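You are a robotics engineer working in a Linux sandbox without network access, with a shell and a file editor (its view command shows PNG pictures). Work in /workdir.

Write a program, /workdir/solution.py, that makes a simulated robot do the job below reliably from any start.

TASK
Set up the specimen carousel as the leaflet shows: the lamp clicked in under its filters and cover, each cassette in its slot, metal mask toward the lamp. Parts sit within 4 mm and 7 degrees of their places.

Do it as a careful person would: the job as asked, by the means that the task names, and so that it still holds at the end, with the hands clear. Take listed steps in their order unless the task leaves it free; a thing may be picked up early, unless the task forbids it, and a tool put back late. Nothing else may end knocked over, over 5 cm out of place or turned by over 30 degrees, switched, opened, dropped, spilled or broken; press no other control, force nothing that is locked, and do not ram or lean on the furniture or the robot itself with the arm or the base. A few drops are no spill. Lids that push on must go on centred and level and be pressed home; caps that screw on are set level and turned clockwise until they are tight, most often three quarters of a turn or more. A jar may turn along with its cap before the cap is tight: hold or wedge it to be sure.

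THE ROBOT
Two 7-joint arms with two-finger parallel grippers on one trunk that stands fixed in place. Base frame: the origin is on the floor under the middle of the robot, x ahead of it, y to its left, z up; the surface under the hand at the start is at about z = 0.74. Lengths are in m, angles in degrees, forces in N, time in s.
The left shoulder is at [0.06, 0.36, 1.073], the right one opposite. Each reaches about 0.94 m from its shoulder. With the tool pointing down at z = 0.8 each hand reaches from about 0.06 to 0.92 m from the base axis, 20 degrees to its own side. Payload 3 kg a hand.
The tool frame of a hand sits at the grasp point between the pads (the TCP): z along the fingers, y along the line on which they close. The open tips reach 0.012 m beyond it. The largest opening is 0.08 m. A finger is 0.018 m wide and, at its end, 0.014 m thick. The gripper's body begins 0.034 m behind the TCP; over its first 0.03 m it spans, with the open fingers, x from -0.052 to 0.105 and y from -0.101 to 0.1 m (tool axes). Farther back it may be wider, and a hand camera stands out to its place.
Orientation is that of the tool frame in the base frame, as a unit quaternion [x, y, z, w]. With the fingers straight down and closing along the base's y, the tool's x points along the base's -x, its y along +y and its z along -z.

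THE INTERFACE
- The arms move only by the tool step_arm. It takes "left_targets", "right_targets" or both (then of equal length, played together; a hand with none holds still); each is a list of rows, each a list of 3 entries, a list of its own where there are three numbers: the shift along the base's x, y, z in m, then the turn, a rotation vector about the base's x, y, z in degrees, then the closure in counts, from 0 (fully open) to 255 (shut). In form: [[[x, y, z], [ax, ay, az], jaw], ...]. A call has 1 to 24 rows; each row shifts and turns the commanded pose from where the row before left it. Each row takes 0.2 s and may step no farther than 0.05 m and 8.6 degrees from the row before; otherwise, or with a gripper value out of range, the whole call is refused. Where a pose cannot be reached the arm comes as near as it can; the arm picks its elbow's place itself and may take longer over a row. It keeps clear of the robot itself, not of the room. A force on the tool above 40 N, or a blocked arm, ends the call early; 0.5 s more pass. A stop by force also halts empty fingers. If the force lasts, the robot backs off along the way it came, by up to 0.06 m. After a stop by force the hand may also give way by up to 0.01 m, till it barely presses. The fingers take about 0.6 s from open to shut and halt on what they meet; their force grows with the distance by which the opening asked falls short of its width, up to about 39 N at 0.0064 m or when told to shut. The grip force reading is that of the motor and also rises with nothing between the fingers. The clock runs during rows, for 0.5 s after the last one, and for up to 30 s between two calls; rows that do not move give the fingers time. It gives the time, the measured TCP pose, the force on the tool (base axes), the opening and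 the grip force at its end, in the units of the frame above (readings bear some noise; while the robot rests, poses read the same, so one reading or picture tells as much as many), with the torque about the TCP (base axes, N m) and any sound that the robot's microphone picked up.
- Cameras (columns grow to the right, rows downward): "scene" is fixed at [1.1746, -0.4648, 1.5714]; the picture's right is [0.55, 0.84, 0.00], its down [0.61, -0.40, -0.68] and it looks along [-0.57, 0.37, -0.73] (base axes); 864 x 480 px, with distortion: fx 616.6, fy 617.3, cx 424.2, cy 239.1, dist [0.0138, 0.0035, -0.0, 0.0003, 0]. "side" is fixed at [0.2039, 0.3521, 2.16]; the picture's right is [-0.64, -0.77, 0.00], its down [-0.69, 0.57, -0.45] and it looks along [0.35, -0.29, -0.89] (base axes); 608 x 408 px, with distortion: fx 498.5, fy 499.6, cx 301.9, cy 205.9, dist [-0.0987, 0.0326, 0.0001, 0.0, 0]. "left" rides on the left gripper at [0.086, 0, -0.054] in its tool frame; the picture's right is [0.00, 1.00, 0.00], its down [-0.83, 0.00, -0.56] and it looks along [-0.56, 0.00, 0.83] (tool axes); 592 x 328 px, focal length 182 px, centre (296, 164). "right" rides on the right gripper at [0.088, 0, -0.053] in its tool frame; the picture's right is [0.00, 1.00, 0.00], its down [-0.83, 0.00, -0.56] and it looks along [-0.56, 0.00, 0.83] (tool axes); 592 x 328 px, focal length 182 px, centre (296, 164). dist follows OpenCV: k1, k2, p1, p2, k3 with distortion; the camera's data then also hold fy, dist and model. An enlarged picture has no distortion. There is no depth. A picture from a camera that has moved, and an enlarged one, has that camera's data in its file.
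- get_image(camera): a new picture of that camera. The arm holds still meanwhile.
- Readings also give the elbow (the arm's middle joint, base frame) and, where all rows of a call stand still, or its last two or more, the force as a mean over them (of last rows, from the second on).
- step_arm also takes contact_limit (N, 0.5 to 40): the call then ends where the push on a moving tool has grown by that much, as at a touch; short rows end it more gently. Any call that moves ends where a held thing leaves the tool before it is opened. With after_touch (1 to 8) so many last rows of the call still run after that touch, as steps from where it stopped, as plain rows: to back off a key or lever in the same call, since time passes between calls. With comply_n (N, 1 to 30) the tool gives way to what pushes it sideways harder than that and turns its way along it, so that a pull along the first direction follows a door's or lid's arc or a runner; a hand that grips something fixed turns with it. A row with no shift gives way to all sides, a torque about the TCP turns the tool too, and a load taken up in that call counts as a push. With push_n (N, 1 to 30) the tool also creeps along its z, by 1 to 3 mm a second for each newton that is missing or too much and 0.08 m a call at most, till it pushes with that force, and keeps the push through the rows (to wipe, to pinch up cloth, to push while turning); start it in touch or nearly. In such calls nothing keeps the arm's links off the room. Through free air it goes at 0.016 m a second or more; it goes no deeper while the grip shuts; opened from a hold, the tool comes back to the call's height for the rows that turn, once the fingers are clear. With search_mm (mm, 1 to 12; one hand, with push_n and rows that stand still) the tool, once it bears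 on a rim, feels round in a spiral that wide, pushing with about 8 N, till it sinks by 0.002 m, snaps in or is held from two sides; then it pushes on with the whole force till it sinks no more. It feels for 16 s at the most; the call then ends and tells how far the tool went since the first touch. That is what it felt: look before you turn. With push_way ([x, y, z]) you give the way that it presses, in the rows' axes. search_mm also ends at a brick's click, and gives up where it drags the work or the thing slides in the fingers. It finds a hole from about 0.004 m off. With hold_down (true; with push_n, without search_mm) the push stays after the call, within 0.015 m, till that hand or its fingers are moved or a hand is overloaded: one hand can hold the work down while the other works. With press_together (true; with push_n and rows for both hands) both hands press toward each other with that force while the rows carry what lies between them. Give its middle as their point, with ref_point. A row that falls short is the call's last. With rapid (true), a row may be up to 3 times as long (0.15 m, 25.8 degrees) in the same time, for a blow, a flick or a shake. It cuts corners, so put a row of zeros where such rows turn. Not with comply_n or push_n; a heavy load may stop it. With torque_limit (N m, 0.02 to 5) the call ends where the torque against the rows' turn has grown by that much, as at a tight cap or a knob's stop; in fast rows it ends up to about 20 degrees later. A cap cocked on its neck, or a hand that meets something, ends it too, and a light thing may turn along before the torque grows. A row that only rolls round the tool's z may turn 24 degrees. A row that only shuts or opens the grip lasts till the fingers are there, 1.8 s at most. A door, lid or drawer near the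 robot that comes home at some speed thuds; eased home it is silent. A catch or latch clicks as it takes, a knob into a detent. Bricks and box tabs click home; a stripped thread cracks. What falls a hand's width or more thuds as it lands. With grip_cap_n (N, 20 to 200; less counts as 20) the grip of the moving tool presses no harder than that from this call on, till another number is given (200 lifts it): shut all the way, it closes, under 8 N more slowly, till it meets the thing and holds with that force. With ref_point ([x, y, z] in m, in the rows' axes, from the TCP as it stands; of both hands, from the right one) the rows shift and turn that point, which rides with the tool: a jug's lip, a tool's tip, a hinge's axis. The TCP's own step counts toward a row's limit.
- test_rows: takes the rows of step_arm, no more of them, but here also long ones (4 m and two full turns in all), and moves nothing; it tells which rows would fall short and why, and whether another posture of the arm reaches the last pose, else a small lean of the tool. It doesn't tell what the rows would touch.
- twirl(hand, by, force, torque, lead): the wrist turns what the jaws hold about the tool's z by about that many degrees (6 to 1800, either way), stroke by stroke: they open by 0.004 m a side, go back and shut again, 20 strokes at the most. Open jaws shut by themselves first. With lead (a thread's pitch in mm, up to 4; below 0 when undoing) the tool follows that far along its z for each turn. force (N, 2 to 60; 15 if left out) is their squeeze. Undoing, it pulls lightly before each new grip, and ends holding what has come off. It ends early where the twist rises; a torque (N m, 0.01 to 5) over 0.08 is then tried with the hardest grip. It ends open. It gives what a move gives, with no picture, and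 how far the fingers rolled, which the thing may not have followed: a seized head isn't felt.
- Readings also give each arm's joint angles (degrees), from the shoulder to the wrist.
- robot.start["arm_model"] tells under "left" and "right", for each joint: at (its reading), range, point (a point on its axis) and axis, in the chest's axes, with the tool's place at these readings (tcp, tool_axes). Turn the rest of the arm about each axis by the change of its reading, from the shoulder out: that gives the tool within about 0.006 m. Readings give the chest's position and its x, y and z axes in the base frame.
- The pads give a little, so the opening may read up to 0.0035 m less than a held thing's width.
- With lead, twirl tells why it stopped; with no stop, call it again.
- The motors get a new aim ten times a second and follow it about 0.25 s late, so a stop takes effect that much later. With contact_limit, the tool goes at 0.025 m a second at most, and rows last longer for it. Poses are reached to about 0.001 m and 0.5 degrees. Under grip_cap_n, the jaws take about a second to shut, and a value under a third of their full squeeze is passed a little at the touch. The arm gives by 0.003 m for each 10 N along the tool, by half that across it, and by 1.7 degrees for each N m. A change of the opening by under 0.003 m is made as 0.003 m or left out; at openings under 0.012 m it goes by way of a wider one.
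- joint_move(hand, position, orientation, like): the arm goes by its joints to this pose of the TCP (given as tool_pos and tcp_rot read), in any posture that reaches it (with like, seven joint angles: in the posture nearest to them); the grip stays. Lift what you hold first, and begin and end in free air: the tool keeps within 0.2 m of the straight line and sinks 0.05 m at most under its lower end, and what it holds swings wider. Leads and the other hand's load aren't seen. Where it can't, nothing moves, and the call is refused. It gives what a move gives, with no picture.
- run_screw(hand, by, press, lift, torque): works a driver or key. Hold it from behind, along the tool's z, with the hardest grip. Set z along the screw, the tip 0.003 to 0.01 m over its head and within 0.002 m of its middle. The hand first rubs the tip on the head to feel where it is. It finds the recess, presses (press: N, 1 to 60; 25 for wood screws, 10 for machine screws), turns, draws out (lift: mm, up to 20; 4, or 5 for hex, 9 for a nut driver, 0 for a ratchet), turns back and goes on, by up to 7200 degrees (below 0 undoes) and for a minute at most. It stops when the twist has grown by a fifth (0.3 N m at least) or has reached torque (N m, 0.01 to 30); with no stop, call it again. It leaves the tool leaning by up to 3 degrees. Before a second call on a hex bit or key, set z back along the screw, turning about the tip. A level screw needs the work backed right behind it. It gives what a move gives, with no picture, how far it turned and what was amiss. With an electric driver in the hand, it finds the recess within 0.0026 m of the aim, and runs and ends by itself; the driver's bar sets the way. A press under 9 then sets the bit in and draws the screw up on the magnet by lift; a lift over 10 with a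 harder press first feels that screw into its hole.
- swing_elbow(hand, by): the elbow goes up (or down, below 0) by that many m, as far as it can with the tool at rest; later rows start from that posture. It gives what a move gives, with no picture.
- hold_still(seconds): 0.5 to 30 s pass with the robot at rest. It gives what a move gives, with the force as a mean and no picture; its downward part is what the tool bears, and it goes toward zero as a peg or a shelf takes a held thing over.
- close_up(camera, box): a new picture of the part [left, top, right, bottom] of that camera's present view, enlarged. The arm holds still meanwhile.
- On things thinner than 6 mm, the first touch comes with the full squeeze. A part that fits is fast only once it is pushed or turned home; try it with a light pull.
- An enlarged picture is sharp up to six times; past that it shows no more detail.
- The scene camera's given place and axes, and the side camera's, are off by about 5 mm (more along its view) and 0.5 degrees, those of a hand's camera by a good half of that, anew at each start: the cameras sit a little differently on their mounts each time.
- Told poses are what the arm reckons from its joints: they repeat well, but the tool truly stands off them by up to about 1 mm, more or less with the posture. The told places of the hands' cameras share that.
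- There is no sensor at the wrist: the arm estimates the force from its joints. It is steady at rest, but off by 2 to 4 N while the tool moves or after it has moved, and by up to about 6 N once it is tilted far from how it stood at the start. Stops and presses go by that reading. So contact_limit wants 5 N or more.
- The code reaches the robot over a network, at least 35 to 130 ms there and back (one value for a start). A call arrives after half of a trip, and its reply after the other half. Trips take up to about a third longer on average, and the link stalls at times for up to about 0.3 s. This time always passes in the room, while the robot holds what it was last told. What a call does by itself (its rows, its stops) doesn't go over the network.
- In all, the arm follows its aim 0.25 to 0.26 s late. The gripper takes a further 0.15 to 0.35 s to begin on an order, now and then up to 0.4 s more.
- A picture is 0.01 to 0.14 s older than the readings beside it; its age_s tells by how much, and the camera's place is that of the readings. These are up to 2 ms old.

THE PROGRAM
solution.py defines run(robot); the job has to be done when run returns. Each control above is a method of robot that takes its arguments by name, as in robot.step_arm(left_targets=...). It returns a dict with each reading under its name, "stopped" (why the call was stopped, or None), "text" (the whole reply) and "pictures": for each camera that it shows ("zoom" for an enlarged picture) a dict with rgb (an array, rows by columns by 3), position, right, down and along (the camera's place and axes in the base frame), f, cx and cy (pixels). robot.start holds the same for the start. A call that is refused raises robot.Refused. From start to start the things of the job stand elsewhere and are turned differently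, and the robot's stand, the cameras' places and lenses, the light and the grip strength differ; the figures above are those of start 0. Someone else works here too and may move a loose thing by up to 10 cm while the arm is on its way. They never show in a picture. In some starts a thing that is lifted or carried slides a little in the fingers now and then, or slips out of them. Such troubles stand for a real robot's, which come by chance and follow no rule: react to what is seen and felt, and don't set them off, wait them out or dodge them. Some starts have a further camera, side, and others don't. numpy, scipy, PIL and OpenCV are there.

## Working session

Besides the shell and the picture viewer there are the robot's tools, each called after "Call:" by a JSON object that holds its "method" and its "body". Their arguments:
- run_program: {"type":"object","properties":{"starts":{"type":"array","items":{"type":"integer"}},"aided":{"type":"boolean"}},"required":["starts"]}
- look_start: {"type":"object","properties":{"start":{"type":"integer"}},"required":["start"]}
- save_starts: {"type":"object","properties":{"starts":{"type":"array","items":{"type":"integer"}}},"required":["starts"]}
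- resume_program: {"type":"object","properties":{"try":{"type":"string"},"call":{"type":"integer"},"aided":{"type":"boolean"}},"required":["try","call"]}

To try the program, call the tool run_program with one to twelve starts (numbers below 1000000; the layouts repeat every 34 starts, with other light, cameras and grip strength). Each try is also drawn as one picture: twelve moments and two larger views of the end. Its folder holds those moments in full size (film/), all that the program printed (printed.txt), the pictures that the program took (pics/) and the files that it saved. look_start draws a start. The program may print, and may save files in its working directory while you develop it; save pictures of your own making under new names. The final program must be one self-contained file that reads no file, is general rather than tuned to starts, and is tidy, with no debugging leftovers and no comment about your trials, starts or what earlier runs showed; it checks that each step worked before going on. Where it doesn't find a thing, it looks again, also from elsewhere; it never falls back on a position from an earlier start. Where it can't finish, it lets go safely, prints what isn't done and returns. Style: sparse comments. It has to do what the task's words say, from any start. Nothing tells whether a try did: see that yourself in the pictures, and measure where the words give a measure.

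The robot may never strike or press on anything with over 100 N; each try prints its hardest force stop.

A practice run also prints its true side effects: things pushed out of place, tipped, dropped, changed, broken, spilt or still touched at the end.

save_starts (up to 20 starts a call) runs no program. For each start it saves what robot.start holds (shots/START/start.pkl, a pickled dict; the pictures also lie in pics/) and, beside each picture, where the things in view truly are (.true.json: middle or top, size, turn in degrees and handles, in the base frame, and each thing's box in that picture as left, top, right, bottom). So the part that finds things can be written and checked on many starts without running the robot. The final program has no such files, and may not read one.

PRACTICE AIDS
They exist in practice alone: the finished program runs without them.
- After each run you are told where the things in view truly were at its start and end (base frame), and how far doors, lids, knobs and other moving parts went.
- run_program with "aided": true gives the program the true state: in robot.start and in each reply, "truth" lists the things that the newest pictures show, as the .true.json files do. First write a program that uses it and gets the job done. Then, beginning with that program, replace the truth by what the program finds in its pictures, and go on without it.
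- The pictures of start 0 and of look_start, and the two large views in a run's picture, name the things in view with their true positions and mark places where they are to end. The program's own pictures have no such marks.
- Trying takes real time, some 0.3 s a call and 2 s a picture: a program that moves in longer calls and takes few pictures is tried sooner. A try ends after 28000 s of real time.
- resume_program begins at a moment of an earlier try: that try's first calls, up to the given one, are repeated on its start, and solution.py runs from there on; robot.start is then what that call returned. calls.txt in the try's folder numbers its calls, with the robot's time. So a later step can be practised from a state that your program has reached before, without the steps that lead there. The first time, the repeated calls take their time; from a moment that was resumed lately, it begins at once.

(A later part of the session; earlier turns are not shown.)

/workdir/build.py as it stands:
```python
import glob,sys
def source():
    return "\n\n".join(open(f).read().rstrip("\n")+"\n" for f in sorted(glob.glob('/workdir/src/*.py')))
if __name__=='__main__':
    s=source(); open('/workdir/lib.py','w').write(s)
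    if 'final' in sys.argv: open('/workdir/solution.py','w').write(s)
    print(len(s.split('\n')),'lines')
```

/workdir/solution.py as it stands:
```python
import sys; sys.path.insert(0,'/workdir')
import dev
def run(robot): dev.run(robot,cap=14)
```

Call:
{"method": "run_program", "body": {"starts": [19,32,30,42,46,48,51,36,41,65,55,40], "aided": true}}

```text
start 19: the program ran to its end; ended at 916 s after 797 calls; force stops 0; side effects: none; picture: runs/031_start19/film.png
truly, at the start (base frame, m): specimen carousel middle [0.666, 0.019, 0.769], turned -90.0 degrees; panel cassette middle [0.49, -0.209, 0.753], turned -150.0 degrees; swatch cassette middle [0.573, -0.288, 0.762], turned -16.0 degrees; swatch cassette middle [0.8, -0.234, 0.752], turned -101.0 degrees; swatch cassette middle [0.734, -0.324, 0.764], turned 28.0 degrees; swatch cassette middle [0.686, -0.21, 0.758], turned 107.0 degrees; swatch cassette middle [0.635, -0.299, 0.756], turned -86.0 degrees; swatch cassette middle [0.49, -0.287, 0.753], turned 44.0 degrees; swatch cassette middle [0.64, -0.177, 0.764], turned -65.0 degrees; swatch cassette middle [0.516, -0.399, 0.753], turned 21.0 degrees; narrow filter middle [0.556, 0.163, 0.792], turned -163.0 degrees; wide filter middle [0.449, 0.243, 0.796], turned -37.0 degrees; lamp cover middle [0.703, 0.215, 0.759], turned 124.0 degrees; xenon lamp middle [0.665, 0.305, 0.791], turned -90.0 degrees; parts tray middle [0.635, -0.26, 0.75], turned -90.0 degrees; parts tray middle [0.635, 0.25, 0.749], turned -90.0 degrees
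truly, at the end (base frame, m): specimen carousel middle [0.666, 0.019, 0.769], turned -90.0 degrees; panel cassette middle [0.596, -0.008, 0.83], turned 110.0 degrees; swatch cassette middle [0.63, -0.047, 0.83], turned 150.0 degrees; swatch cassette middle [0.681, -0.055, 0.83], turned -170.0 degrees; swatch cassette middle [0.725, -0.029, 0.83], turned -130.0 degrees; swatch cassette middle [0.743, 0.019, 0.83], turned -90.0 degrees; swatch cassette middle [0.725, 0.069, 0.83], turned -50.0 degrees; swatch cassette middle [0.681, 0.094, 0.83], turned -10.0 degrees; swatch cassette middle [0.629, 0.085, 0.83], turned 30.0 degrees; swatch cassette middle [0.596, 0.045, 0.83], turned 70.0 degrees; narrow filter middle [0.668, 0.019, 0.829], turned 173.0 degrees; wide filter middle [0.668, 0.02, 0.831], turned -95.0 degrees; lamp cover middle [0.668, 0.02, 0.893], turned 111.0 degrees; xenon lamp middle [0.668, 0.019, 0.83], turned -105.0 degrees
sim 916 real 1066 cpu 120 troubles 3 ALL IN PLACE

start 32: the program ran to its end; ended at 1099 s after 883 calls; force stops 0; side effects: none; picture: runs/031_start32/film.png
truly, at the start (base frame, m): specimen carousel middle [0.617, -0.113, 0.769], turned 84.0 degrees; panel cassette middle [0.776, 0.084, 0.751], turned -92.0 degrees; swatch cassette middle [0.465, 0.21, 0.753], turned -118.0 degrees; swatch cassette middle [0.661, 0.069, 0.753], turned -13.0 degrees; swatch cassette middle [0.502, 0.317, 0.756], turned 3.0 degrees; swatch cassette middle [0.595, 0.2, 0.762], turned 67.0 degrees; swatch cassette middle [0.582, 0.214, 0.751], turned 9.0 degrees; swatch cassette middle [0.588, 0.256, 0.762], turned 76.0 degrees; swatch cassette middle [0.54, 0.149, 0.763], turned 72.0 degrees; swatch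 cassette middle [0.76, 0.353, 0.746], turned 68.0 degrees; narrow filter middle [0.609, -0.277, 0.792], turned 160.0 degrees; wide filter middle [0.783, -0.363, 0.796], turned 15.0 degrees; lamp cover middle [0.508, -0.309, 0.759], turned 5.0 degrees; xenon lamp middle [0.574, -0.411, 0.791], turned 91.0 degrees; leaflet middle [0.36, -0.405, 0.873], turned 90.0 degrees; parts tray middle [0.603, -0.356, 0.749], turned 91.0 degrees
truly, at the end (base frame, m): specimen carousel middle [0.617, -0.113, 0.769], turned 84.0 degrees; panel cassette middle [0.689, -0.095, 0.83], turned -76.0 degrees; swatch cassette middle [0.661, -0.052, 0.83], turned -36.0 degrees; swatch cassette middle [0.61, -0.038, 0.83], turned 4.0 degrees; swatch cassette middle [0.563, -0.059, 0.83], turned 44.0 degrees; swatch cassette middle [0.54, -0.105, 0.83], turned 84.0 degrees; swatch cassette middle [0.552, -0.155, 0.83], turned 123.0 degrees; swatch cassette middle [0.594, -0.186, 0.83], turned 164.0 degrees; swatch cassette middle [0.646, -0.183, 0.83], turned -156.0 degrees; swatch cassette middle [0.684, -0.146, 0.83], turned -116.0 degrees; narrow filter middle [0.616, -0.113, 0.829], turned -178.0 degrees; wide filter middle [0.616, -0.113, 0.831], turned 17.0 degrees; lamp cover middle [0.616, -0.113, 0.893], turned -6.0 degrees; leaflet middle [0.36, -0.405, 0.873], turned 90.0 degrees
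sim 1099 real 1421 cpu 199 troubles 2 ALL IN PLACE

start 30: the program ran to its end; ended at 1057 s after 904 calls; force stops 0; side effects: none; picture: runs/031_start30/film.png
truly, at the start (base frame, m): specimen carousel middle [0.718, -0.094, 0.769], turned 101.0 degrees; panel cassette middle [0.474, 0.113, 0.754], turned -139.0 degrees; swatch cassette middle [0.463, 0.248, 0.75], turned -170.0 degrees; swatch cassette middle [0.707, 0.192, 0.759], turned 83.0 degrees; swatch cassette middle [0.513, 0.195, 0.761], turned -59.0 degrees; swatch cassette middle [0.445, 0.148, 0.763], turned -64.0 degrees; swatch cassette middle [0.569, 0.307, 0.763], turned 179.0 degrees; swatch cassette middle [0.571, 0.147, 0.751], turned 14.0 degrees; swatch cassette middle [0.436, 0.05, 0.75], turned -85.0 degrees; swatch cassette middle [0.829, 0.232, 0.746], turned -169.0 degrees; narrow filter middle [0.612, -0.315, 0.792], turned 141.0 degrees; wide filter middle [0.698, -0.408, 0.801], turned 95.0 degrees; lamp cover middle [0.508, -0.303, 0.759], turned 92.0 degrees; xenon lamp middle [0.593, -0.416, 0.791], turned 95.0 degrees; parts tray middle [0.618, -0.359, 0.749], turned 95.0 degrees; teal t-shirt middle [0.571, 0.399, 0.768], its own corners (two of the hem, then the upper outer ends) [[0.559, 0.432, 0.747], [0.553, 0.406, 0.741], [0.485, 0.337, 0.741], [0.672, 0.423, 0.741]], the middle of its top edge [0.588, 0.354, 0.741], 22% lying open
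truly, at the end (base frame, m): specimen carousel middle [0.72, -0.107, 0.769], turned 103.0 degrees; panel cassette middle [0.782, -0.066, 0.83], turned -57.0 degrees; swatch cassette middle [0.741, -0.034, 0.83], turned -17.0 degrees; swatch cassette middle [0.689, -0.038, 0.83], turned 23.0 degrees; swatch cassette middle [0.651, -0.073, 0.83], turned 63.0 degrees; swatch cassette middle [0.644, -0.124, 0.83], turned 103.0 degrees; swatch cassette middle [0.672, -0.168, 0.83], turned 143.0 degrees; swatch cassette middle [0.722, -0.186, 0.83], turned -177.0 degrees; swatch cassette middle [0.77, -0.163, 0.83], turned -138.0 degrees; swatch cassette middle [0.793, -0.117, 0.83], turned -97.0 degrees; narrow filter middle [0.718, -0.107, 0.829], turned 119.0 degrees; wide filter middle [0.718, -0.107, 0.831], turned 140.0 degrees; lamp cover middle [0.718, -0.106, 0.893], turned 87.0 degrees; leaflet middle [0.357, -0.35, 0.873], turned 90.0 degrees
sim 1057 real 1198 cpu 136 troubles 3 ALL IN PLACE

start 42: the program ran to its end; ended at 1291 s after 967 calls; force stops 0; side effects: none; picture: runs/031_start42/film.png
truly, at the start (base frame, m): specimen carousel middle [0.663, -0.052, 0.769], turned -107.0 degrees; panel cassette middle [0.87, -0.265, 0.745], turned -122.0 degrees; swatch cassette middle [0.574, -0.254, 0.754], turned -178.0 degrees; swatch cassette middle [0.637, -0.299, 0.751], turned 16.0 degrees; swatch cassette middle [0.72, -0.398, 0.753], turned -19.0 degrees; swatch cassette middle [0.668, -0.251, 0.76], turned 8.0 degrees; swatch cassette middle [0.717, -0.391, 0.765], turned 63.0 degrees; swatch cassette middle [0.748, -0.34, 0.762], turned 26.0 degrees; swatch cassette middle [0.709, -0.276, 0.76], turned -6.0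 degrees; swatch cassette middle [0.571, -0.378, 0.755], turned 178.0 degrees; narrow filter middle [0.744, 0.109, 0.792], turned 70.0 degrees; wide filter middle [0.462, 0.176, 0.796], turned -107.0 degrees; lamp cover middle [0.774, 0.242, 0.759], turned -9.0 degrees; xenon lamp middle [0.717, 0.251, 0.791], turned -90.0 degrees; parts tray middle [0.685, -0.31, 0.75], turned -90.0 degrees; teal t-shirt middle [0.729, -0.546, 0.77], its own corners (two of the hem, then the upper outer ends) [[0.74, -0.578, 0.749], [0.747, -0.552, 0.741], [0.815, -0.488, 0.741], [0.629, -0.573, 0.742]], the middle of its top edge [0.712, -0.502, 0.742], 22% lying open
truly, at the end (base frame, m): specimen carousel middle [0.663, -0.052, 0.769], turned -107.0 degrees; panel cassette middle [0.589, -0.057, 0.83], turned 93.0 degrees; swatch cassette middle [0.61, -0.105, 0.83], turned 133.0 degrees; swatch cassette middle [0.656, -0.129, 0.83], turned 173.0 degrees; swatch cassette middle [0.707, -0.117, 0.83], turned -147.0 degrees; swatch cassette middle [0.737, -0.075, 0.83], turned -107.0 degrees; swatch cassette middle [0.735, -0.022, 0.83], turned -67.0 degrees; swatch cassette middle [0.699, 0.015, 0.83], turned -27.0 degrees; swatch cassette middle [0.647, 0.021, 0.83], turned 13.0 degrees; swatch cassette middle [0.604, -0.008, 0.83], turned 53.0 degrees; narrow filter middle [0.665, -0.052, 0.829], turned 46.0 degrees; wide filter middle [0.666, -0.053, 0.831], turned -54.0 degrees; lamp cover middle [0.666, -0.053, 0.893], turned -39.0 degrees; xenon lamp middle [0.665, -0.053, 0.83], turned -132.0 degrees
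sim 1291 real 1410 cpu 193 troubles 2 ALL IN PLACE

start 46: the program ran to its end; ended at 884 s after 677 calls; force stops 0; side effects: none; picture: runs/031_start46/film.png
truly, at the start (base frame, m): specimen carousel middle [0.674, 0.105, 0.769], turned -89.0 degrees; panel cassette middle [0.56, -0.067, 0.756], turned 165.0 degrees; swatch cassette middle [0.58, -0.251, 0.759], turned -172.0 degrees; swatch cassette middle [0.776, -0.027, 0.752], turned -91.0 degrees; swatch cassette middle [0.856, -0.088, 0.751], turned 87.0 degrees; swatch cassette middle [0.789, -0.197, 0.759], turned -86.0 degrees; swatch cassette middle [0.652, -0.234, 0.753], turned -171.0 degrees; swatch cassette middle [0.733, -0.119, 0.751], turned -13.0 degrees; swatch cassette middle [0.54, -0.181, 0.752], turned -4.0 degrees; swatch cassette middle [0.461, -0.323, 0.746], turned -100.0 degrees; narrow filter middle [0.767, 0.452, 0.792], turned 5.0 degrees; wide filter middle [0.651, 0.412, 0.801], turned 37.0 degrees; lamp cover middle [0.705, 0.335, 0.759], turned -89.0 degrees; xenon lamp middle [0.713, 0.456, 0.791], turned -88.0 degrees; teal t-shirt middle [0.729, -0.396, 0.77], its own corners (two of the hem, then the upper outer ends) [[0.74, -0.428, 0.749], [0.747, -0.402, 0.741], [0.815, -0.338, 0.741], [0.629, -0.423, 0.742]], the middle of its top edge [0.712, -0.352, 0.742], 22% lying open; parts tray middle [0.685, -0.16, 0.75], turned -90.0 degrees
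truly, at the end (base frame, m): specimen carousel middle [0.674, 0.105, 0.769], turned -89.0 degrees; panel cassette middle [0.606, 0.078, 0.83], turned 111.0 degrees; swatch cassette middle [0.639, 0.038, 0.83], turned 151.0 degrees; swatch cassette middle [0.69, 0.03, 0.83], turned -169.0 degrees; swatch cassette middle [0.735, 0.058, 0.83], turned -129.0 degrees; swatch cassette middle [0.749, 0.106, 0.83], turned -88.0 degrees; swatch cassette middle [0.732, 0.154, 0.83], turned -49.0 degrees; swatch cassette middle [0.687, 0.18, 0.83], turned -9.0 degrees; swatch cassette middle [0.636, 0.169, 0.83], turned 31.0 degrees; swatch cassette middle [0.603, 0.129, 0.83], turned 71.0 degrees; narrow filter middle [0.676, 0.105, 0.829], turned -52.0 degrees; wide filter middle [0.675, 0.104, 0.831], turned 26.0 degrees; lamp cover middle [0.675, 0.104, 0.893], turned -105.0 degrees
sim 884 real 1070 cpu 159 troubles 1 ALL IN PLACE

start 48: the program ran to its end; ended at 1002 s after 803 calls; force stops 0; side effects: none; picture: runs/031_start48/film.png
truly, at the start (base frame, m): specimen carousel middle [0.663, 0.005, 0.769], turned -2.0 degrees; panel cassette middle [0.738, -0.224, 0.759], turned 106.0 degrees; swatch cassette middle [0.741, -0.15, 0.766], turned -62.0 degrees; swatch cassette middle [0.684, -0.321, 0.753], turned 171.0 degrees; swatch cassette middle [0.903, -0.331, 0.751], turned -110.0 degrees; swatch cassette middle [0.76, -0.156, 0.755], turned -132.0 degrees; swatch cassette middle [0.885, -0.128, 0.75], turned 75.0 degrees; swatch cassette middle [0.849, -0.261, 0.76], turned 79.0 degrees; swatch cassette middle [0.773, -0.349, 0.754], turned 170.0 degrees; swatch cassette middle [0.616, -0.363, 0.756], turned 19.0 degrees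; narrow filter middle [0.658, 0.162, 0.792], turned 57.0 degrees; wide filter middle [0.515, 0.253, 0.796], turned -171.0 degrees; lamp cover middle [0.812, 0.17, 0.759], turned -60.0 degrees; xenon lamp middle [0.765, 0.305, 0.791], turned -90.0 degrees; parts tray middle [0.735, -0.26, 0.75], turned -90.0 degrees; parts tray middle [0.735, 0.25, 0.749], turned -90.0 degrees
truly, at the end (base frame, m): specimen carousel middle [0.663, 0.005, 0.769], turned -2.0 degrees; panel cassette middle [0.686, -0.066, 0.83], turned -161.0 degrees; swatch cassette middle [0.728, -0.034, 0.83], turned -122.0 degrees; swatch cassette middle [0.738, 0.016, 0.83], turned -82.0 degrees; swatch cassette middle [0.713, 0.063, 0.83], turned -42.0 degrees; swatch cassette middle [0.666, 0.082, 0.83], turned -2.0 degrees; swatch cassette middle [0.616, 0.066, 0.83], turned 38.0 degrees; swatch cassette middle [0.589, 0.021, 0.83], turned 78.0 degrees; swatch cassette middle [0.596, -0.03, 0.83], turned 118.0 degrees; swatch cassette middle [0.634, -0.064, 0.83], turned 158.0 degrees; narrow filter middle [0.663, 0.006, 0.829], turned 41.0 degrees; wide filter middle [0.662, 0.007, 0.831], turned -134.0 degrees; lamp cover middle [0.662, 0.006, 0.893], turned -52.0 degrees; xenon lamp middle [0.663, 0.006, 0.83], turned -133.0 degrees
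sim 1002 real 1158 cpu 152 troubles 1 ALL IN PLACE

start 51: the program ran to its end; ended at 1138 s after 936 calls; force stops 0; side effects: none; picture: runs/031_start51/film.png
truly, at the start (base frame, m): specimen carousel middle [0.648, 0.091, 0.769], turned -100.0 degrees; panel cassette middle [0.577, -0.102, 0.756], turned -180.0 degrees; swatch cassette middle [0.619, -0.195, 0.781], turned -27.0 degrees; swatch cassette middle [0.649, -0.124, 0.766], turned -2.0 degrees; swatch cassette middle [0.738, -0.168, 0.761], turned -10.0 degrees; swatch cassette middle [0.601, -0.198, 0.765], turned -113.0 degrees; swatch cassette middle [0.684, -0.286, 0.756], turned 58.0 degrees; swatch cassette middle [0.805, -0.121, 0.755], turned -166.0 degrees; swatch cassette middle [0.698, -0.229, 0.766], turned 44.0 degrees; swatch cassette middle [0.483, -0.203, 0.746], turned 32.0 degrees; narrow filter middle [0.798, 0.418, 0.792], turned -157.0 degrees; wide filter middle [0.607, 0.326, 0.801], turned -3.0 degrees; lamp cover middle [0.747, 0.484, 0.754], turned -8.0 degrees; xenon lamp middle [0.72, 0.385, 0.791], turned -90.0 degrees; parts tray middle [0.689, 0.33, 0.749], turned -90.0 degrees; parts tray middle [0.685, -0.16, 0.75], turned -90.0 degrees
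truly, at the end (base frame, m): specimen carousel middle [0.648, 0.091, 0.769], turned -100.0 degrees; panel cassette middle [0.575, 0.078, 0.83], turned 100.0 degrees; swatch cassette middle [0.601, 0.033, 0.83], turned 140.0 degrees; swatch cassette middle [0.649, 0.013, 0.83], turned 180.0 degrees; swatch cassette middle [0.698, 0.033, 0.83], turned -140.0 degrees; swatch cassette middle [0.724, 0.077, 0.83], turned -100.0 degrees; swatch cassette middle [0.718, 0.13, 0.83], turned -60.0 degrees; swatch cassette middle [0.677, 0.162, 0.83], turned -20.0 degrees; swatch cassette middle [0.625, 0.162, 0.83], turned 19.0 degrees; swatch cassette middle [0.584, 0.129, 0.83], turned 60.0 degrees; narrow filter middle [0.65, 0.091, 0.829], turned 164.0 degrees; wide filter middle [0.651, 0.091, 0.831], turned -34.0 degrees; lamp cover middle [0.65, 0.091, 0.893], turned -66.0 degrees; xenon lamp middle [0.65, 0.091, 0.83], turned -140.0 degrees
sim 1138 real 1268 cpu 163 troubles 7 ALL IN PLACE

start 36: the program ran to its end; ended at 1644 s after 1247 calls; force stops 1, the hardest at 40 N; side effects: gs tee was pushed out of place; picture: runs/031_start36/film.png
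truly, at the start (base frame, m): specimen carousel middle [0.68, -0.093, 0.769], turned -167.0 degrees; panel cassette middle [0.494, 0.223, 0.76], turned 94.0 degrees; swatch cassette middle [0.657, 0.164, 0.756], turned 144.0 degrees; swatch cassette middle [0.757, 0.138, 0.754], turned -131.0 degrees; swatch cassette middle [0.526, 0.276, 0.756], turned 159.0 degrees; swatch cassette middle [0.484, 0.031, 0.746], turned -101.0 degrees; swatch cassette middle [0.55, 0.092, 0.753], turned 156.0 degrees; swatch cassette middle [0.629, 0.214, 0.765], turned 34.0 degrees; swatch cassette middle [0.645, 0.047, 0.758], turned 16.0 degrees; swatch cassette middle [0.791, 0.251, 0.75], turned 55.0 degrees; narrow filter middle [0.659, -0.315, 0.792], turned 52.0 degrees; wide filter middle [0.693, -0.407, 0.801], turned 88.0 degrees; lamp cover middle [0.547, -0.308, 0.759], turned 78.0 degrees; xenon lamp middle [0.588, -0.403, 0.791], turned 88.0 degrees; parts tray middle [0.62, -0.349, 0.749], turned 88.0 degrees; parts tray middle [0.615, 0.16, 0.75], turned 78.0 degrees
truly, at the end (base frame, m): specimen carousel middle [0.68, -0.093, 0.769], turned -167.0 degrees; panel cassette middle [0.638, -0.031, 0.83], turned 34.0 degrees; swatch cassette middle [0.607, -0.072, 0.83], turned 73.0 degrees; swatch cassette middle [0.611, -0.125, 0.83], turned 113.0 degrees; swatch cassette middle [0.389, 0.301, 0.752], turned 58.0 degrees; swatch cassette middle [0.697, -0.168, 0.83], turned -167.0 degrees; swatch cassette middle [0.741, -0.14, 0.83], turned -127.0 degrees; swatch cassette middle [0.755, -0.089, 0.83], turned -87.0 degrees; swatch cassette middle [0.735, -0.042, 0.83], turned -47.0 degrees; swatch cassette middle [0.689, -0.019, 0.83], turned -7.0 degrees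; narrow filter middle [0.68, -0.095, 0.829], turned 66.0 degrees; wide filter middle [0.68, -0.095, 0.831], turned 89.0 degrees; lamp cover middle [0.68, -0.094, 0.893], turned 69.0 degrees; leaflet middle [0.364, -0.427, 0.873], turned 89.0 degrees
sim 1643 real 5648 cpu 220 troubles 11 OFF: yellow 535.3mm 95deg

start 41: the program ran to its end; ended at 1026 s after 797 calls; force stops 0; side effects: none; picture: runs/031_start41/film.png
truly, at the start (base frame, m): specimen carousel middle [0.638, 0.089, 0.769], turned 12.0 degrees; panel cassette middle [0.772, -0.121, 0.759], turned 71.0 degrees; swatch cassette middle [0.776, -0.187, 0.754], turned 32.0 degrees; swatch cassette middle [0.562, -0.103, 0.764], turned -173.0 degrees; swatch cassette middle [0.662, -0.278, 0.757], turned 1.0 degrees; swatch cassette middle [0.59, -0.206, 0.751], turned -160.0 degrees; swatch cassette middle [0.483, -0.137, 0.752], turned 119.0 degrees; swatch cassette middle [0.669, -0.241, 0.76], turned -9.0 degrees; swatch cassette middle [0.643, -0.124, 0.757], turned -84.0 degrees; swatch cassette middle [0.538, -0.294, 0.754], turned -46.0 degrees; narrow filter middle [0.669, 0.345, 0.792], turned -111.0 degrees; wide filter middle [0.535, 0.386, 0.801], turned -87.0 degrees; lamp cover middle [0.716, 0.265, 0.759], turned 38.0 degrees; xenon lamp middle [0.639, 0.392, 0.791], turned -87.0 degrees; parts tray middle [0.635, -0.16, 0.75], turned -90.0 degrees; parts tray middle [0.613, 0.335, 0.749], turned -87.0 degrees
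truly, at the end (base frame, m): specimen carousel middle [0.638, 0.089, 0.769], turned 12.0 degrees; panel cassette middle [0.678, 0.026, 0.83], turned -148.0 degrees; swatch cassette middle [0.71, 0.067, 0.83], turned -108.0 degrees; swatch cassette middle [0.708, 0.118, 0.83], turned -68.0 degrees; swatch cassette middle [0.674, 0.157, 0.83], turned -28.0 degrees; swatch cassette middle [0.622, 0.167, 0.83], turned 12.0 degrees; swatch cassette middle [0.577, 0.137, 0.83], turned 52.0 degrees; swatch cassette middle [0.562, 0.088, 0.83], turned 92.0 degrees; swatch cassette middle [0.582, 0.04, 0.83], turned 132.0 degrees; swatch cassette middle [0.627, 0.016, 0.83], turned 172.0 degrees; narrow filter middle [0.638, 0.09, 0.829], turned -134.0 degrees; wide filter middle [0.638, 0.091, 0.831], turned -107.0 degrees; lamp cover middle [0.637, 0.091, 0.893], turned 9.0 degrees; xenon lamp middle [0.638, 0.09, 0.83], turned -116.0 degrees
sim 1026 real 1373 cpu 141 troubles 2 ALL IN PLACE

start 65: the program ran to its end; ended at 944 s after 683 calls; force stops 0; side effects: none; picture: runs/031_start65/film.png
truly, at the start (base frame, m): specimen carousel middle [0.634, 0.087, 0.769], turned -5.0 degrees; panel cassette middle [0.598, -0.123, 0.754], turned 90.0 degrees; swatch cassette middle [0.641, -0.256, 0.753], turned -9.0 degrees; swatch cassette middle [0.604, -0.183, 0.766], turned -77.0 degrees; swatch cassette middle [0.72, -0.121, 0.757], turned 90.0 degrees; swatch cassette middle [0.742, -0.045, 0.756], turned 143.0 degrees; swatch cassette middle [0.788, -0.22, 0.761], turned -82.0 degrees; swatch cassette middle [0.812, -0.03, 0.754], turned -165.0 degrees; swatch cassette middle [0.625, -0.247, 0.764], turned 0.0 degrees; swatch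 cassette middle [0.475, -0.208, 0.746], turned 153.0 degrees; narrow filter middle [0.651, 0.305, 0.792], turned 45.0 degrees; wide filter middle [0.477, 0.329, 0.796], turned -120.0 degrees; lamp cover middle [0.744, 0.28, 0.759], turned 44.0 degrees; xenon lamp middle [0.715, 0.405, 0.791], turned -90.0 degrees; parts tray middle [0.685, -0.16, 0.75], turned -90.0 degrees; teal t-shirt middle [0.729, -0.396, 0.77], its own corners (two of the hem, then the upper outer ends) [[0.74, -0.428, 0.749], [0.747, -0.402, 0.741], [0.815, -0.338, 0.741], [0.629, -0.423, 0.742]], the middle of its top edge [0.712, -0.352, 0.742], 22% lying open
truly, at the end (base frame, m): specimen carousel middle [0.634, 0.087, 0.769], turned -5.0 degrees; panel cassette middle [0.597, -0.121, 0.754], turned 91.0 degrees; swatch cassette middle [0.697, 0.044, 0.83], turned -125.0 degrees; swatch cassette middle [0.71, 0.095, 0.83], turned -85.0 degrees; swatch cassette middle [0.688, 0.142, 0.83], turned -45.0 degrees; swatch cassette middle [0.641, 0.164, 0.83], turned -6.0 degrees; swatch cassette middle [0.591, 0.151, 0.83], turned 35.0 degrees; swatch cassette middle [0.561, 0.108, 0.83], turned 75.0 degrees; swatch cassette middle [0.566, 0.056, 0.83], turned 114.0 degrees; swatch cassette middle [0.602, 0.02, 0.83], turned 155.0 degrees; narrow filter middle [0.635, 0.088, 0.829], turned 32.0 degrees; wide filter middle [0.635, 0.089, 0.831], turned -100.0 degrees; lamp cover middle [0.634, 0.089, 0.893], turned 17.0 degrees; xenon lamp middle [0.635, 0.088, 0.83], turned -101.0 degrees
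sim 943 real 1131 cpu 162 troubles 1 OFF: black 165.9mm 104deg

start 55: the program ran to its end; ended at 1108 s after 852 calls; force stops 0; side effects: none; picture: runs/031_start55/film.png
truly, at the start (base frame, m): specimen carousel middle [0.669, 0.013, 0.769], turned 2.0 degrees; panel cassette middle [0.608, -0.272, 0.761], turned 54.0 degrees; swatch cassette middle [0.59, -0.34, 0.753], turned -167.0 degrees; swatch cassette middle [0.667, -0.314, 0.751], turned 3.0 degrees; swatch cassette middle [0.8, -0.373, 0.746], turned -31.0 degrees; swatch cassette middle [0.494, -0.226, 0.753], turned -166.0 degrees; swatch cassette middle [0.68, -0.178, 0.753], turned 23.0 degrees; swatch cassette middle [0.788, -0.131, 0.751], turned -54.0 degrees; swatch cassette middle [0.557, -0.239, 0.764], turned 158.0 degrees; swatch cassette middle [0.487, -0.304, 0.753], turned -85.0 degrees; narrow filter middle [0.596, 0.19, 0.792], turned 159.0 degrees; wide filter middle [0.592, 0.279, 0.801], turned 17.0 degrees; lamp cover middle [0.733, 0.329, 0.759], turned -65.0 degrees; xenon lamp middle [0.657, 0.307, 0.791], turned -96.0 degrees; parts tray middle [0.621, 0.256, 0.749], turned -96.0 degrees; leaflet middle [0.89, 0.305, 0.873], turned -90.0 degrees
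truly, at the end (base frame, m): specimen carousel middle [0.669, 0.013, 0.769], turned 2.0 degrees; panel cassette middle [0.697, -0.056, 0.83], turned -158.0 degrees; swatch cassette middle [0.736, -0.021, 0.83], turned -118.0 degrees; swatch cassette middle [0.744, 0.03, 0.83], turned -78.0 degrees; swatch cassette middle [0.716, 0.074, 0.83], turned -38.0 degrees; swatch cassette middle [0.667, 0.091, 0.83], turned 2.0 degrees; swatch cassette middle [0.619, 0.071, 0.83], turned 42.0 degrees; swatch cassette middle [0.594, 0.026, 0.83], turned 82.0 degrees; swatch cassette middle [0.605, -0.025, 0.83], turned 122.0 degrees; swatch cassette middle [0.645, -0.057, 0.83], turned 162.0 degrees; narrow filter middle [0.67, 0.014, 0.829], turned 112.0 degrees; wide filter middle [0.67, 0.015, 0.831], turned 22.0 degrees; lamp cover middle [0.67, 0.015, 0.893], turned -76.0 degrees; xenon lamp middle [0.669, 0.015, 0.83], turned -101.0 degrees
sim 1108 real 1167 cpu 135 troubles 2 ALL IN PLACE

start 40: the program ran to its end; ended at 1044 s after 776 calls; force stops 0; side effects: none; picture: runs/031_start40/film.png
truly, at the start (base frame, m): specimen carousel middle [0.531, 0.118, 0.769], turned 83.0 degrees; panel cassette middle [0.571, -0.172, 0.762], turned 38.0 degrees; swatch cassette middle [0.657, -0.155, 0.768], turned -70.0 degrees; swatch cassette middle [0.579, -0.081, 0.765], turned 79.0 degrees; swatch cassette middle [0.718, -0.259, 0.764], turned -11.0 degrees; swatch cassette middle [0.58, -0.16, 0.767], turned 160.0 degrees; swatch cassette middle [0.582, -0.062, 0.754], turned 41.0 degrees; swatch cassette middle [0.664, -0.24, 0.752], turned 178.0 degrees; swatch cassette middle [0.718, -0.123, 0.758], turned 83.0 degrees; swatch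 cassette middle [0.567, -0.254, 0.761], turned 4.0 degrees; narrow filter middle [0.618, 0.319, 0.792], turned -163.0 degrees; wide filter middle [0.417, 0.321, 0.796], turned 85.0 degrees; lamp cover middle [0.691, 0.34, 0.759], turned 134.0 degrees; xenon lamp middle [0.672, 0.411, 0.791], turned -91.0 degrees; parts tray middle [0.641, 0.356, 0.749], turned -91.0 degrees; teal t-shirt middle [0.678, -0.396, 0.77], its own corners (two of the hem, then the upper outer ends) [[0.69, -0.428, 0.749], [0.697, -0.402, 0.741], [0.765, -0.338, 0.741], [0.579, -0.423, 0.742]], the middle of its top edge [0.662, -0.353, 0.742], 21% lying open
truly, at the end (base frame, m): specimen carousel middle [0.531, 0.118, 0.769], turned 83.0 degrees; panel cassette middle [0.603, 0.136, 0.83], turned -77.0 degrees; swatch cassette middle [0.576, 0.179, 0.83], turned -37.0 degrees; swatch cassette middle [0.526, 0.194, 0.83], turned 3.0 degrees; swatch cassette middle [0.478, 0.174, 0.83], turned 43.0 degrees; swatch cassette middle [0.455, 0.127, 0.83], turned 83.0 degrees; swatch cassette middle [0.467, 0.077, 0.83], turned 123.0 degrees; swatch cassette middle [0.508, 0.046, 0.83], turned 163.0 degrees; swatch cassette middle [0.559, 0.049, 0.83], turned -156.0 degrees; swatch cassette middle [0.597, 0.084, 0.83], turned -117.0 degrees; narrow filter middle [0.53, 0.119, 0.829], turned -165.0 degrees; wide filter middle [0.53, 0.118, 0.831], turned 92.0 degrees; lamp cover middle [0.53, 0.117, 0.893], turned 90.0 degrees
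sim 1044 real 1158 cpu 132 troubles 1 ALL IN PLACE
```

```bash
cd /workdir; for s in 19 32 30 42 46 48 51 41 65 55 40; do echo "== $s: $(grep '!!' runs/031_start$s/log.txt | grep -v 'set up' | sed 's/ !! the//' | cut -c1-60| tr '\n' ';')  trail:$(grep -c 'trails_cloth True' runs/031_start$s/log.txt) review: $(sed -n '/REVIEW/,$p' runs/031_start$s/log.txt | grep -c 'gauge') $(sed -n '/REVIEW/,$p' runs/031_start$s/log.txt | grep -c 'close_on')"; done; sed -n '/REVIEW/,$p' runs/031_start30/log.txt | cut -c1-130 | head -24
```

```text
== 19:  199.8 cover slipped out of the left hand; 575.0 yellow cassette slipped out of the right hand; 681.5 teal cassette isn't where it was;  trail:0 review: 10 0
== 32:  476.4 blue cassette slipped out of the left hand; 518.0 orange cassette slipped out of the right hand;  trail:0 review: 10 0
== 30:  423.1 red cassette slipped out of the right hand; 812.0 carousel isn't where it was; 850.1 pink cassette slipped out of the left hand;  trail:0 review: 14 2
== 42:  465.7 fingers missed the purple cassette;1181.9 pink cassette didn't go in;  trail:0 review: 10 0
== 46:  348.2 green cassette didn't go in;  trail:0 review: 10 0
== 48:  472.8 black cassette isn't where it was;  trail:0 review: 10 0
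== 51:  228.2 green cassette slipped out of the left hand; 363.2 red cassette isn't where it was; 467.4 black cassette slipped out of the left hand; 512.1 fingers missed the black cassette; 525.8 fingers missed the black cassette; 545.4 black cassette slipped out of the left hand; 643.5 black cassette slipped out of the left hand;  trail:0 review: 10 0
== 41:  290.4 black cassette isn't where it was; 606.2 purple cassette didn't go in;  trail:2 review: 11 0
== 65:  553.5 black cassette is wedged in the rack; 943.4 !! Not done: black cassette;  trail:0 review: 9 0
== 55:  797.7 teal cassette slipped out of the left hand; 907.7 pink cassette slipped out of the left hand;  trail:0 review: 10 0
== 40:  707.3 teal cassette slipped out of the right hand;  trail:0 review: 10 0
1011.0 REVIEW #861
1020.6   159 gauge green s0.66 q0.35/0.42 n736 moved 3.8 3.6 err [ 0.3  0.4 -0.3] tilt 3.6/4 yaw -0.7 
1020.6   160 gauge red s0.67 q0.37/0.40 n772 moved 0.5 0.4 err [-0.3 -0.3 -0.3] tilt 0.2/0 yaw -0.5 
1020.6   161 gauge black s0.76 q0.40/0.41 n777 moved 0.2 0.3 err [-0.1  0.2 -0.1] tilt 0.2/0 yaw 0.1 
1020.6   162 gauge orange s0.63 q0.43/0.32 n691 moved 0.6 0.6 err [ 0.7  0.4 -0.3] tilt 0.6/0 yaw -0.2 
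1020.6   163 gauge purple s0.62 q0.37/0.30 n706 moved 0.5 0.7 err [ 0.1  0.2 -0.4] tilt 0.3/0 yaw -0.8 
1020.6   164 gauge yellow s0.56 q0.42/0.50 n696 moved 3.6 4.2 err [-0.3  0.1 -0.2] tilt 4.1/4 yaw 0.5 
1020.6   165 gauge teal s0.68 q0.40/0.34 n723 moved 0.4 0.1 err [ 0.3  0.3 -0.3] tilt 0.1/0 yaw -0.2 
1020.6   166 gauge pink s0.71 q0.46/0.42 n708 moved 0.4 0.7 err [-0.4 -0.2 -0.3] tilt 0.5/0 yaw 0.3 
1020.6   167 gauge blue s0.61 q0.37/0.28 n714 moved 2.7 2.1 err [ 0.3  0.3 -0.2] tilt 2.1/2 yaw -0.2 
1020.6   168 gauge cover s0.25 q0.70/0.58 n356 moved 1.2 0.4 err [-0.3 -0.1 -0.3] tilt 0.4/0 
1025.6   169 gauge green s0.60 q0.53/0.53 n203 moved 3.2 4.2 err [0.2 1.1 0.1] tilt 4.2/4 yaw -0.1 
1025.6   close_on #872 right green cassette cost 0.0 w 26 open 34 tip [  0.   0. 101.] z [  0.   0. -10.]
1029.4   170 sight green s0.74 q0.57/0.57 n404 moved 0.1 0.1 err [0.2 1.2 0.2] tilt 4.3/4 yaw -0.0 
1033.5     grasp right 25.2/25.6 True
1038.3   171 gauge green s0.63 q0.54/0.54 n202 moved 0.6 0.3 err [-0.7  0.9 -0.1] tilt 0.1/0 yaw 0.1 
1041.1   172 gauge yellow s0.68 q0.58/0.58 n203 moved 3.6 4.4 err [-0.2  0.4 -0. ] tilt 4.4/4 yaw -0.3 
1041.1   close_on #886 right yellow cassette cost 0.0 w 26 open 34 tip [  0.   0. 101.] z [  0.   0. -10.]
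1044.8   173 sight yellow s0.77 q0.62/0.62 n404 moved 0.4 0.0 err [-0.4  0.6  0.3] tilt 4.4/4 yaw -0.4 
1049.0     grasp right 25.2/25.6 True
1053.8   174 gauge yellow s0.66 q0.61/0.61 n202 moved 0.6 0.3 err [-0.7  0.3  0.4] tilt 0.2/0 yaw -0.4 
1056.7 !! The carousel is set up.
1056.7 ALL IN PLACE
```

```bash
cd /workdir; python3 build.py final; awk '$1>440 && $1<700' runs/031_start51/log.txt | grep -v "recheck\|stock" | cut -c1-150 | head -60
```

```text
2267 lines
 444.2   66 gauge red s0.51 q0.41/0.41 n203 moved 0.6 0.6 err [ 0.2  0.1 -0.3] tilt 0.2/0 yaw -0.7 
 444.2 MOVE #381 black cassette []
 452.8   67 sight black s0.73 q0.69/0.69 n203 moved 1.5 0.9 err [-0.1 -0.9  0.7] tilt 90.8/90 yaw -0.1 
 452.8   close_on #387 left black cassette cost 6.5 w 38 open 50 tip [-2.7  0.5 32. ] z [-9.8  1.7 -0. ]
 457.6   68 sight black s0.85 q0.69/0.64 n390 moved 0.7 0.5 err [-0.3 -1.4  1. ] tilt 91.3/90 yaw -0.2 
 465.8     grasp left 40.2/37.5 True
 467.4 !! the black cassette slipped out of the left hand
 471.1 MOVE #396 black cassette []
 501.3   72 sight black s0.73 q0.59/0.59 n201 moved 1.8 2.2 err [0.3 0.5 1.6] tilt 91.1/90 yaw -0.5 
 505.4   73 sight black s0.73 q0.66/0.66 n201 moved 1.3 0.9 err [ 0.  -0.7  1.1] tilt 91.6/90 yaw -0.3 
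 505.4   close_on #441 left black cassette cost 4.8 w 31 open 43 tip [-2.2  0.4  8. ] z [-9.8  1.7 -0. ]
 509.1   74 sight black s0.84 q0.68/0.65 n389 moved 0.6 0.3 err [ 0.  -1.3  1. ] tilt 91.4/90 yaw -0.3 
 512.1 !! the fingers missed the black cassette
 514.6 MOVE #446 black cassette []
 518.1   75 sight black s0.73 q0.67/0.67 n202 moved 0.8 0.5 err [ 0.3 -0.5  0.8] tilt 91.0/90 yaw -0.2 
 518.1   close_on #450 left black cassette cost 6.1 w 38 open 49 tip [-2.7  0.5 32. ] z [-9.8  1.7 -0. ]
 521.8   76 sight black s0.85 q0.68/0.63 n390 moved 0.3 0.4 err [ 0.3 -0.8  0.9] tilt 91.2/90 yaw -0.2 
 525.8     grasp left 27.9/37.5 False
 525.8 !! the fingers missed the black cassette
 530.4 MOVE #457 black cassette []
 533.3   77 sight black s0.73 q0.68/0.68 n203 moved 1.6 1.9 err [ 0.2 -1.   0.8] tilt 90.4/90 yaw 0.4 
 533.3   close_on #461 left black cassette cost 6.5 w 38 open 50 tip [-2.7  0.5 50. ] z [-9.8  1.7 -0. ]
 537.8   78 sight black s0.84 q0.68/0.63 n399 moved 0.3 0.3 err [ 0.2 -1.2  0.9] tilt 90.7/90 yaw 0.3 
 541.8     grasp left 37.5/37.5 True
 545.4 !! the black cassette slipped out of the left hand
 546.4 MOVE #471 black cassette []
 576.4   81 sight black s0.73 q0.58/0.58 n202 moved 1.5 1.8 err [ 0.3 -0.8  1.6] tilt 90.9/90 yaw -0.4 
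 588.3   82 sight black s0.61 q0.51/0.51 n190 moved 1.3 1.1 err [0.2 0.3 0.8] tilt 90.9/90 yaw -0.8 
 588.3   PUSH #517 right black cassette roll -27 [ -3.1   3.1 -18.3] [ 0.3 -0.2 20. ] lean 9 rack [ 683.7 -160.1  750.4]
 615.7     look_for black cassette off 2 mm 0 deg roll -24 err [0.6 0.7 0. ] tilt 89.9/90 yaw 0.2 rack [ 683.5 -159.9  750.4]
 625.8   84 sight black s0.74 q0.57/0.57 n202 moved 1.3 1.3 err [ 0.2 -0.6  0.4] tilt 90.7/90 yaw -0.2 
 625.8   close_on #562 left black cassette cost 6.4 w 38 open 50 tip [-5.6  2.  59. ] z [-9.4  3.4 -0. ]
 633.4   85 sight black s0.84 q0.60/0.59 n397 moved 0.7 0.8 err [ 0.1 -1.  -0.1] tilt 90.0/90 yaw 0.1 
 641.9     grasp left 39.6/37.5 True
 643.5 !! the black cassette slipped out of the left hand
 647.2 MOVE #570 black cassette []
 681.2   87 sight black s0.73 q0.57/0.57 n202 moved 1.6 1.1 err [ 0.4 -0.7  0.5] tilt 90.4/90 yaw 0.3 
 681.2   close_on #610 left black cassette cost 7.4 w 38 open 50 tip [-5.6  2.  59. ] z [-9.4  3.4 -0. ]
 685.1   88 sight black s0.84 q0.59/0.59 n397 moved 0.7 0.7 err [ 0.3 -1.2  0. ] tilt 89.9/90 yaw 0.6 
 693.6     grasp left 39.9/37.5 True
 696.5   89 sight_load black s0.68 q0.52/0.52 n174 moved 1.3 6.4 err [-0.2  0.2  1. ] tilt 90.3/90 yaw -0.3 
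```

```bash
cd /workdir; for s in 42 46 41; do echo == $s; grep -B7 -A0 "didn't go in" runs/031_start$s/log.txt | cut -c1-170; done
```

```text
== 42
1168.9     line_up [  -0.5    0.4 -121. ] 0.4 deg carousel s0.64 q0.47/0.47 n244 0.0001
1174.8   168 sight_load pink s0.27 q0.41/0.41 n168 moved 0.4 0.2 err [0.5 0.4 0.5] tilt 0.9/1 yaw 0.1 
1174.8     line_up [ -0.4   0.1 -22.4] 0.2 deg carousel s0.63 q0.43/0.43 n191 0.0001
1176.0   169 sight_load pink s0.27 q0.40/0.40 n169 moved 0.8 0.2 err [ 0.4 -0.2  0.2] tilt 0.9/1 yaw 0.2 
1176.0     line_up [  0.3   0.6 -21.4] 0.4 deg carousel s0.61 q0.41/0.41 n193 -0.0002
1179.1    #888 step_arm stopped in row 6 (left hand): the force on the tool changed by as much as was asked; the c [] [array([0.3, 1.3, 1.1])]
1179.1     pressed, to go [ 0.2 -0.1 14.2]
1181.9 !! the pink cassette didn't go in
== 46
 340.0     line_up [  0.4  -0.4 -44.6] 0.3 deg carousel s0.62 q0.58/0.58 n289 -0.0002
 342.7   42 sight_load green s0.54 q0.43/0.43 n169 moved 0.5 0.2 err [ 0.1  0.2 -0.6] tilt 1.4/2 yaw -0.8 
 342.7     line_up [ -0.6   0.4 -22.6] 0.6 deg carousel s0.58 q0.56/0.56 n265 -0.0002
 344.0   43 sight_load green s0.54 q0.45/0.45 n168 moved 0.5 0.3 err [ 0.4 -0.  -0.6] tilt 0.6/1 yaw -0.5 
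 344.0     line_up [  0.3  -0.5 -21.5] 0.2 deg carousel s0.56 q0.59/0.59 n267 -0.0001
 346.8    #272 step_arm stopped in row 5 (left hand): the force on the tool changed by as much as was asked; the c [] [array([-3. , -1.7, -4.3])]
 346.8     pressed, to go [ 0.6  0.3 13.9]
 348.2 !! the green cassette didn't go in
== 41
 593.5     line_up [  -1.     0.8 -120.4] 1.0 deg carousel s0.24 q0.36/0.36 n268 -0.0001
 599.3   87 sight_load purple s0.61 q0.38/0.38 n171 moved 0.3 0.3 err [ 0.1 -0.7  0.5] tilt 1.2/2 yaw 0.6 
 599.3     line_up [  0.2  -0.6 -22.1] 0.5 deg carousel s0.23 q0.34/0.34 n226 0.0004
 600.3   88 sight_load purple s0.61 q0.44/0.44 n173 moved 0.4 0.2 err [ 0.2 -0.5 -0.1] tilt 0.9/1 yaw -0.0 
 600.3     line_up [  0.5   0.4 -20.7] 0.3 deg carousel s0.24 q0.41/0.41 n225 0.0003
 603.4    #493 step_arm stopped in row 7 (left hand): the force on the tool changed by as much as was asked; the c [] [array([-0.3, -1.2,  0.1])]
 603.4     pressed, to go [ 0.4 -0.3 13.7]
 606.2 !! the purple cassette didn't go in
```

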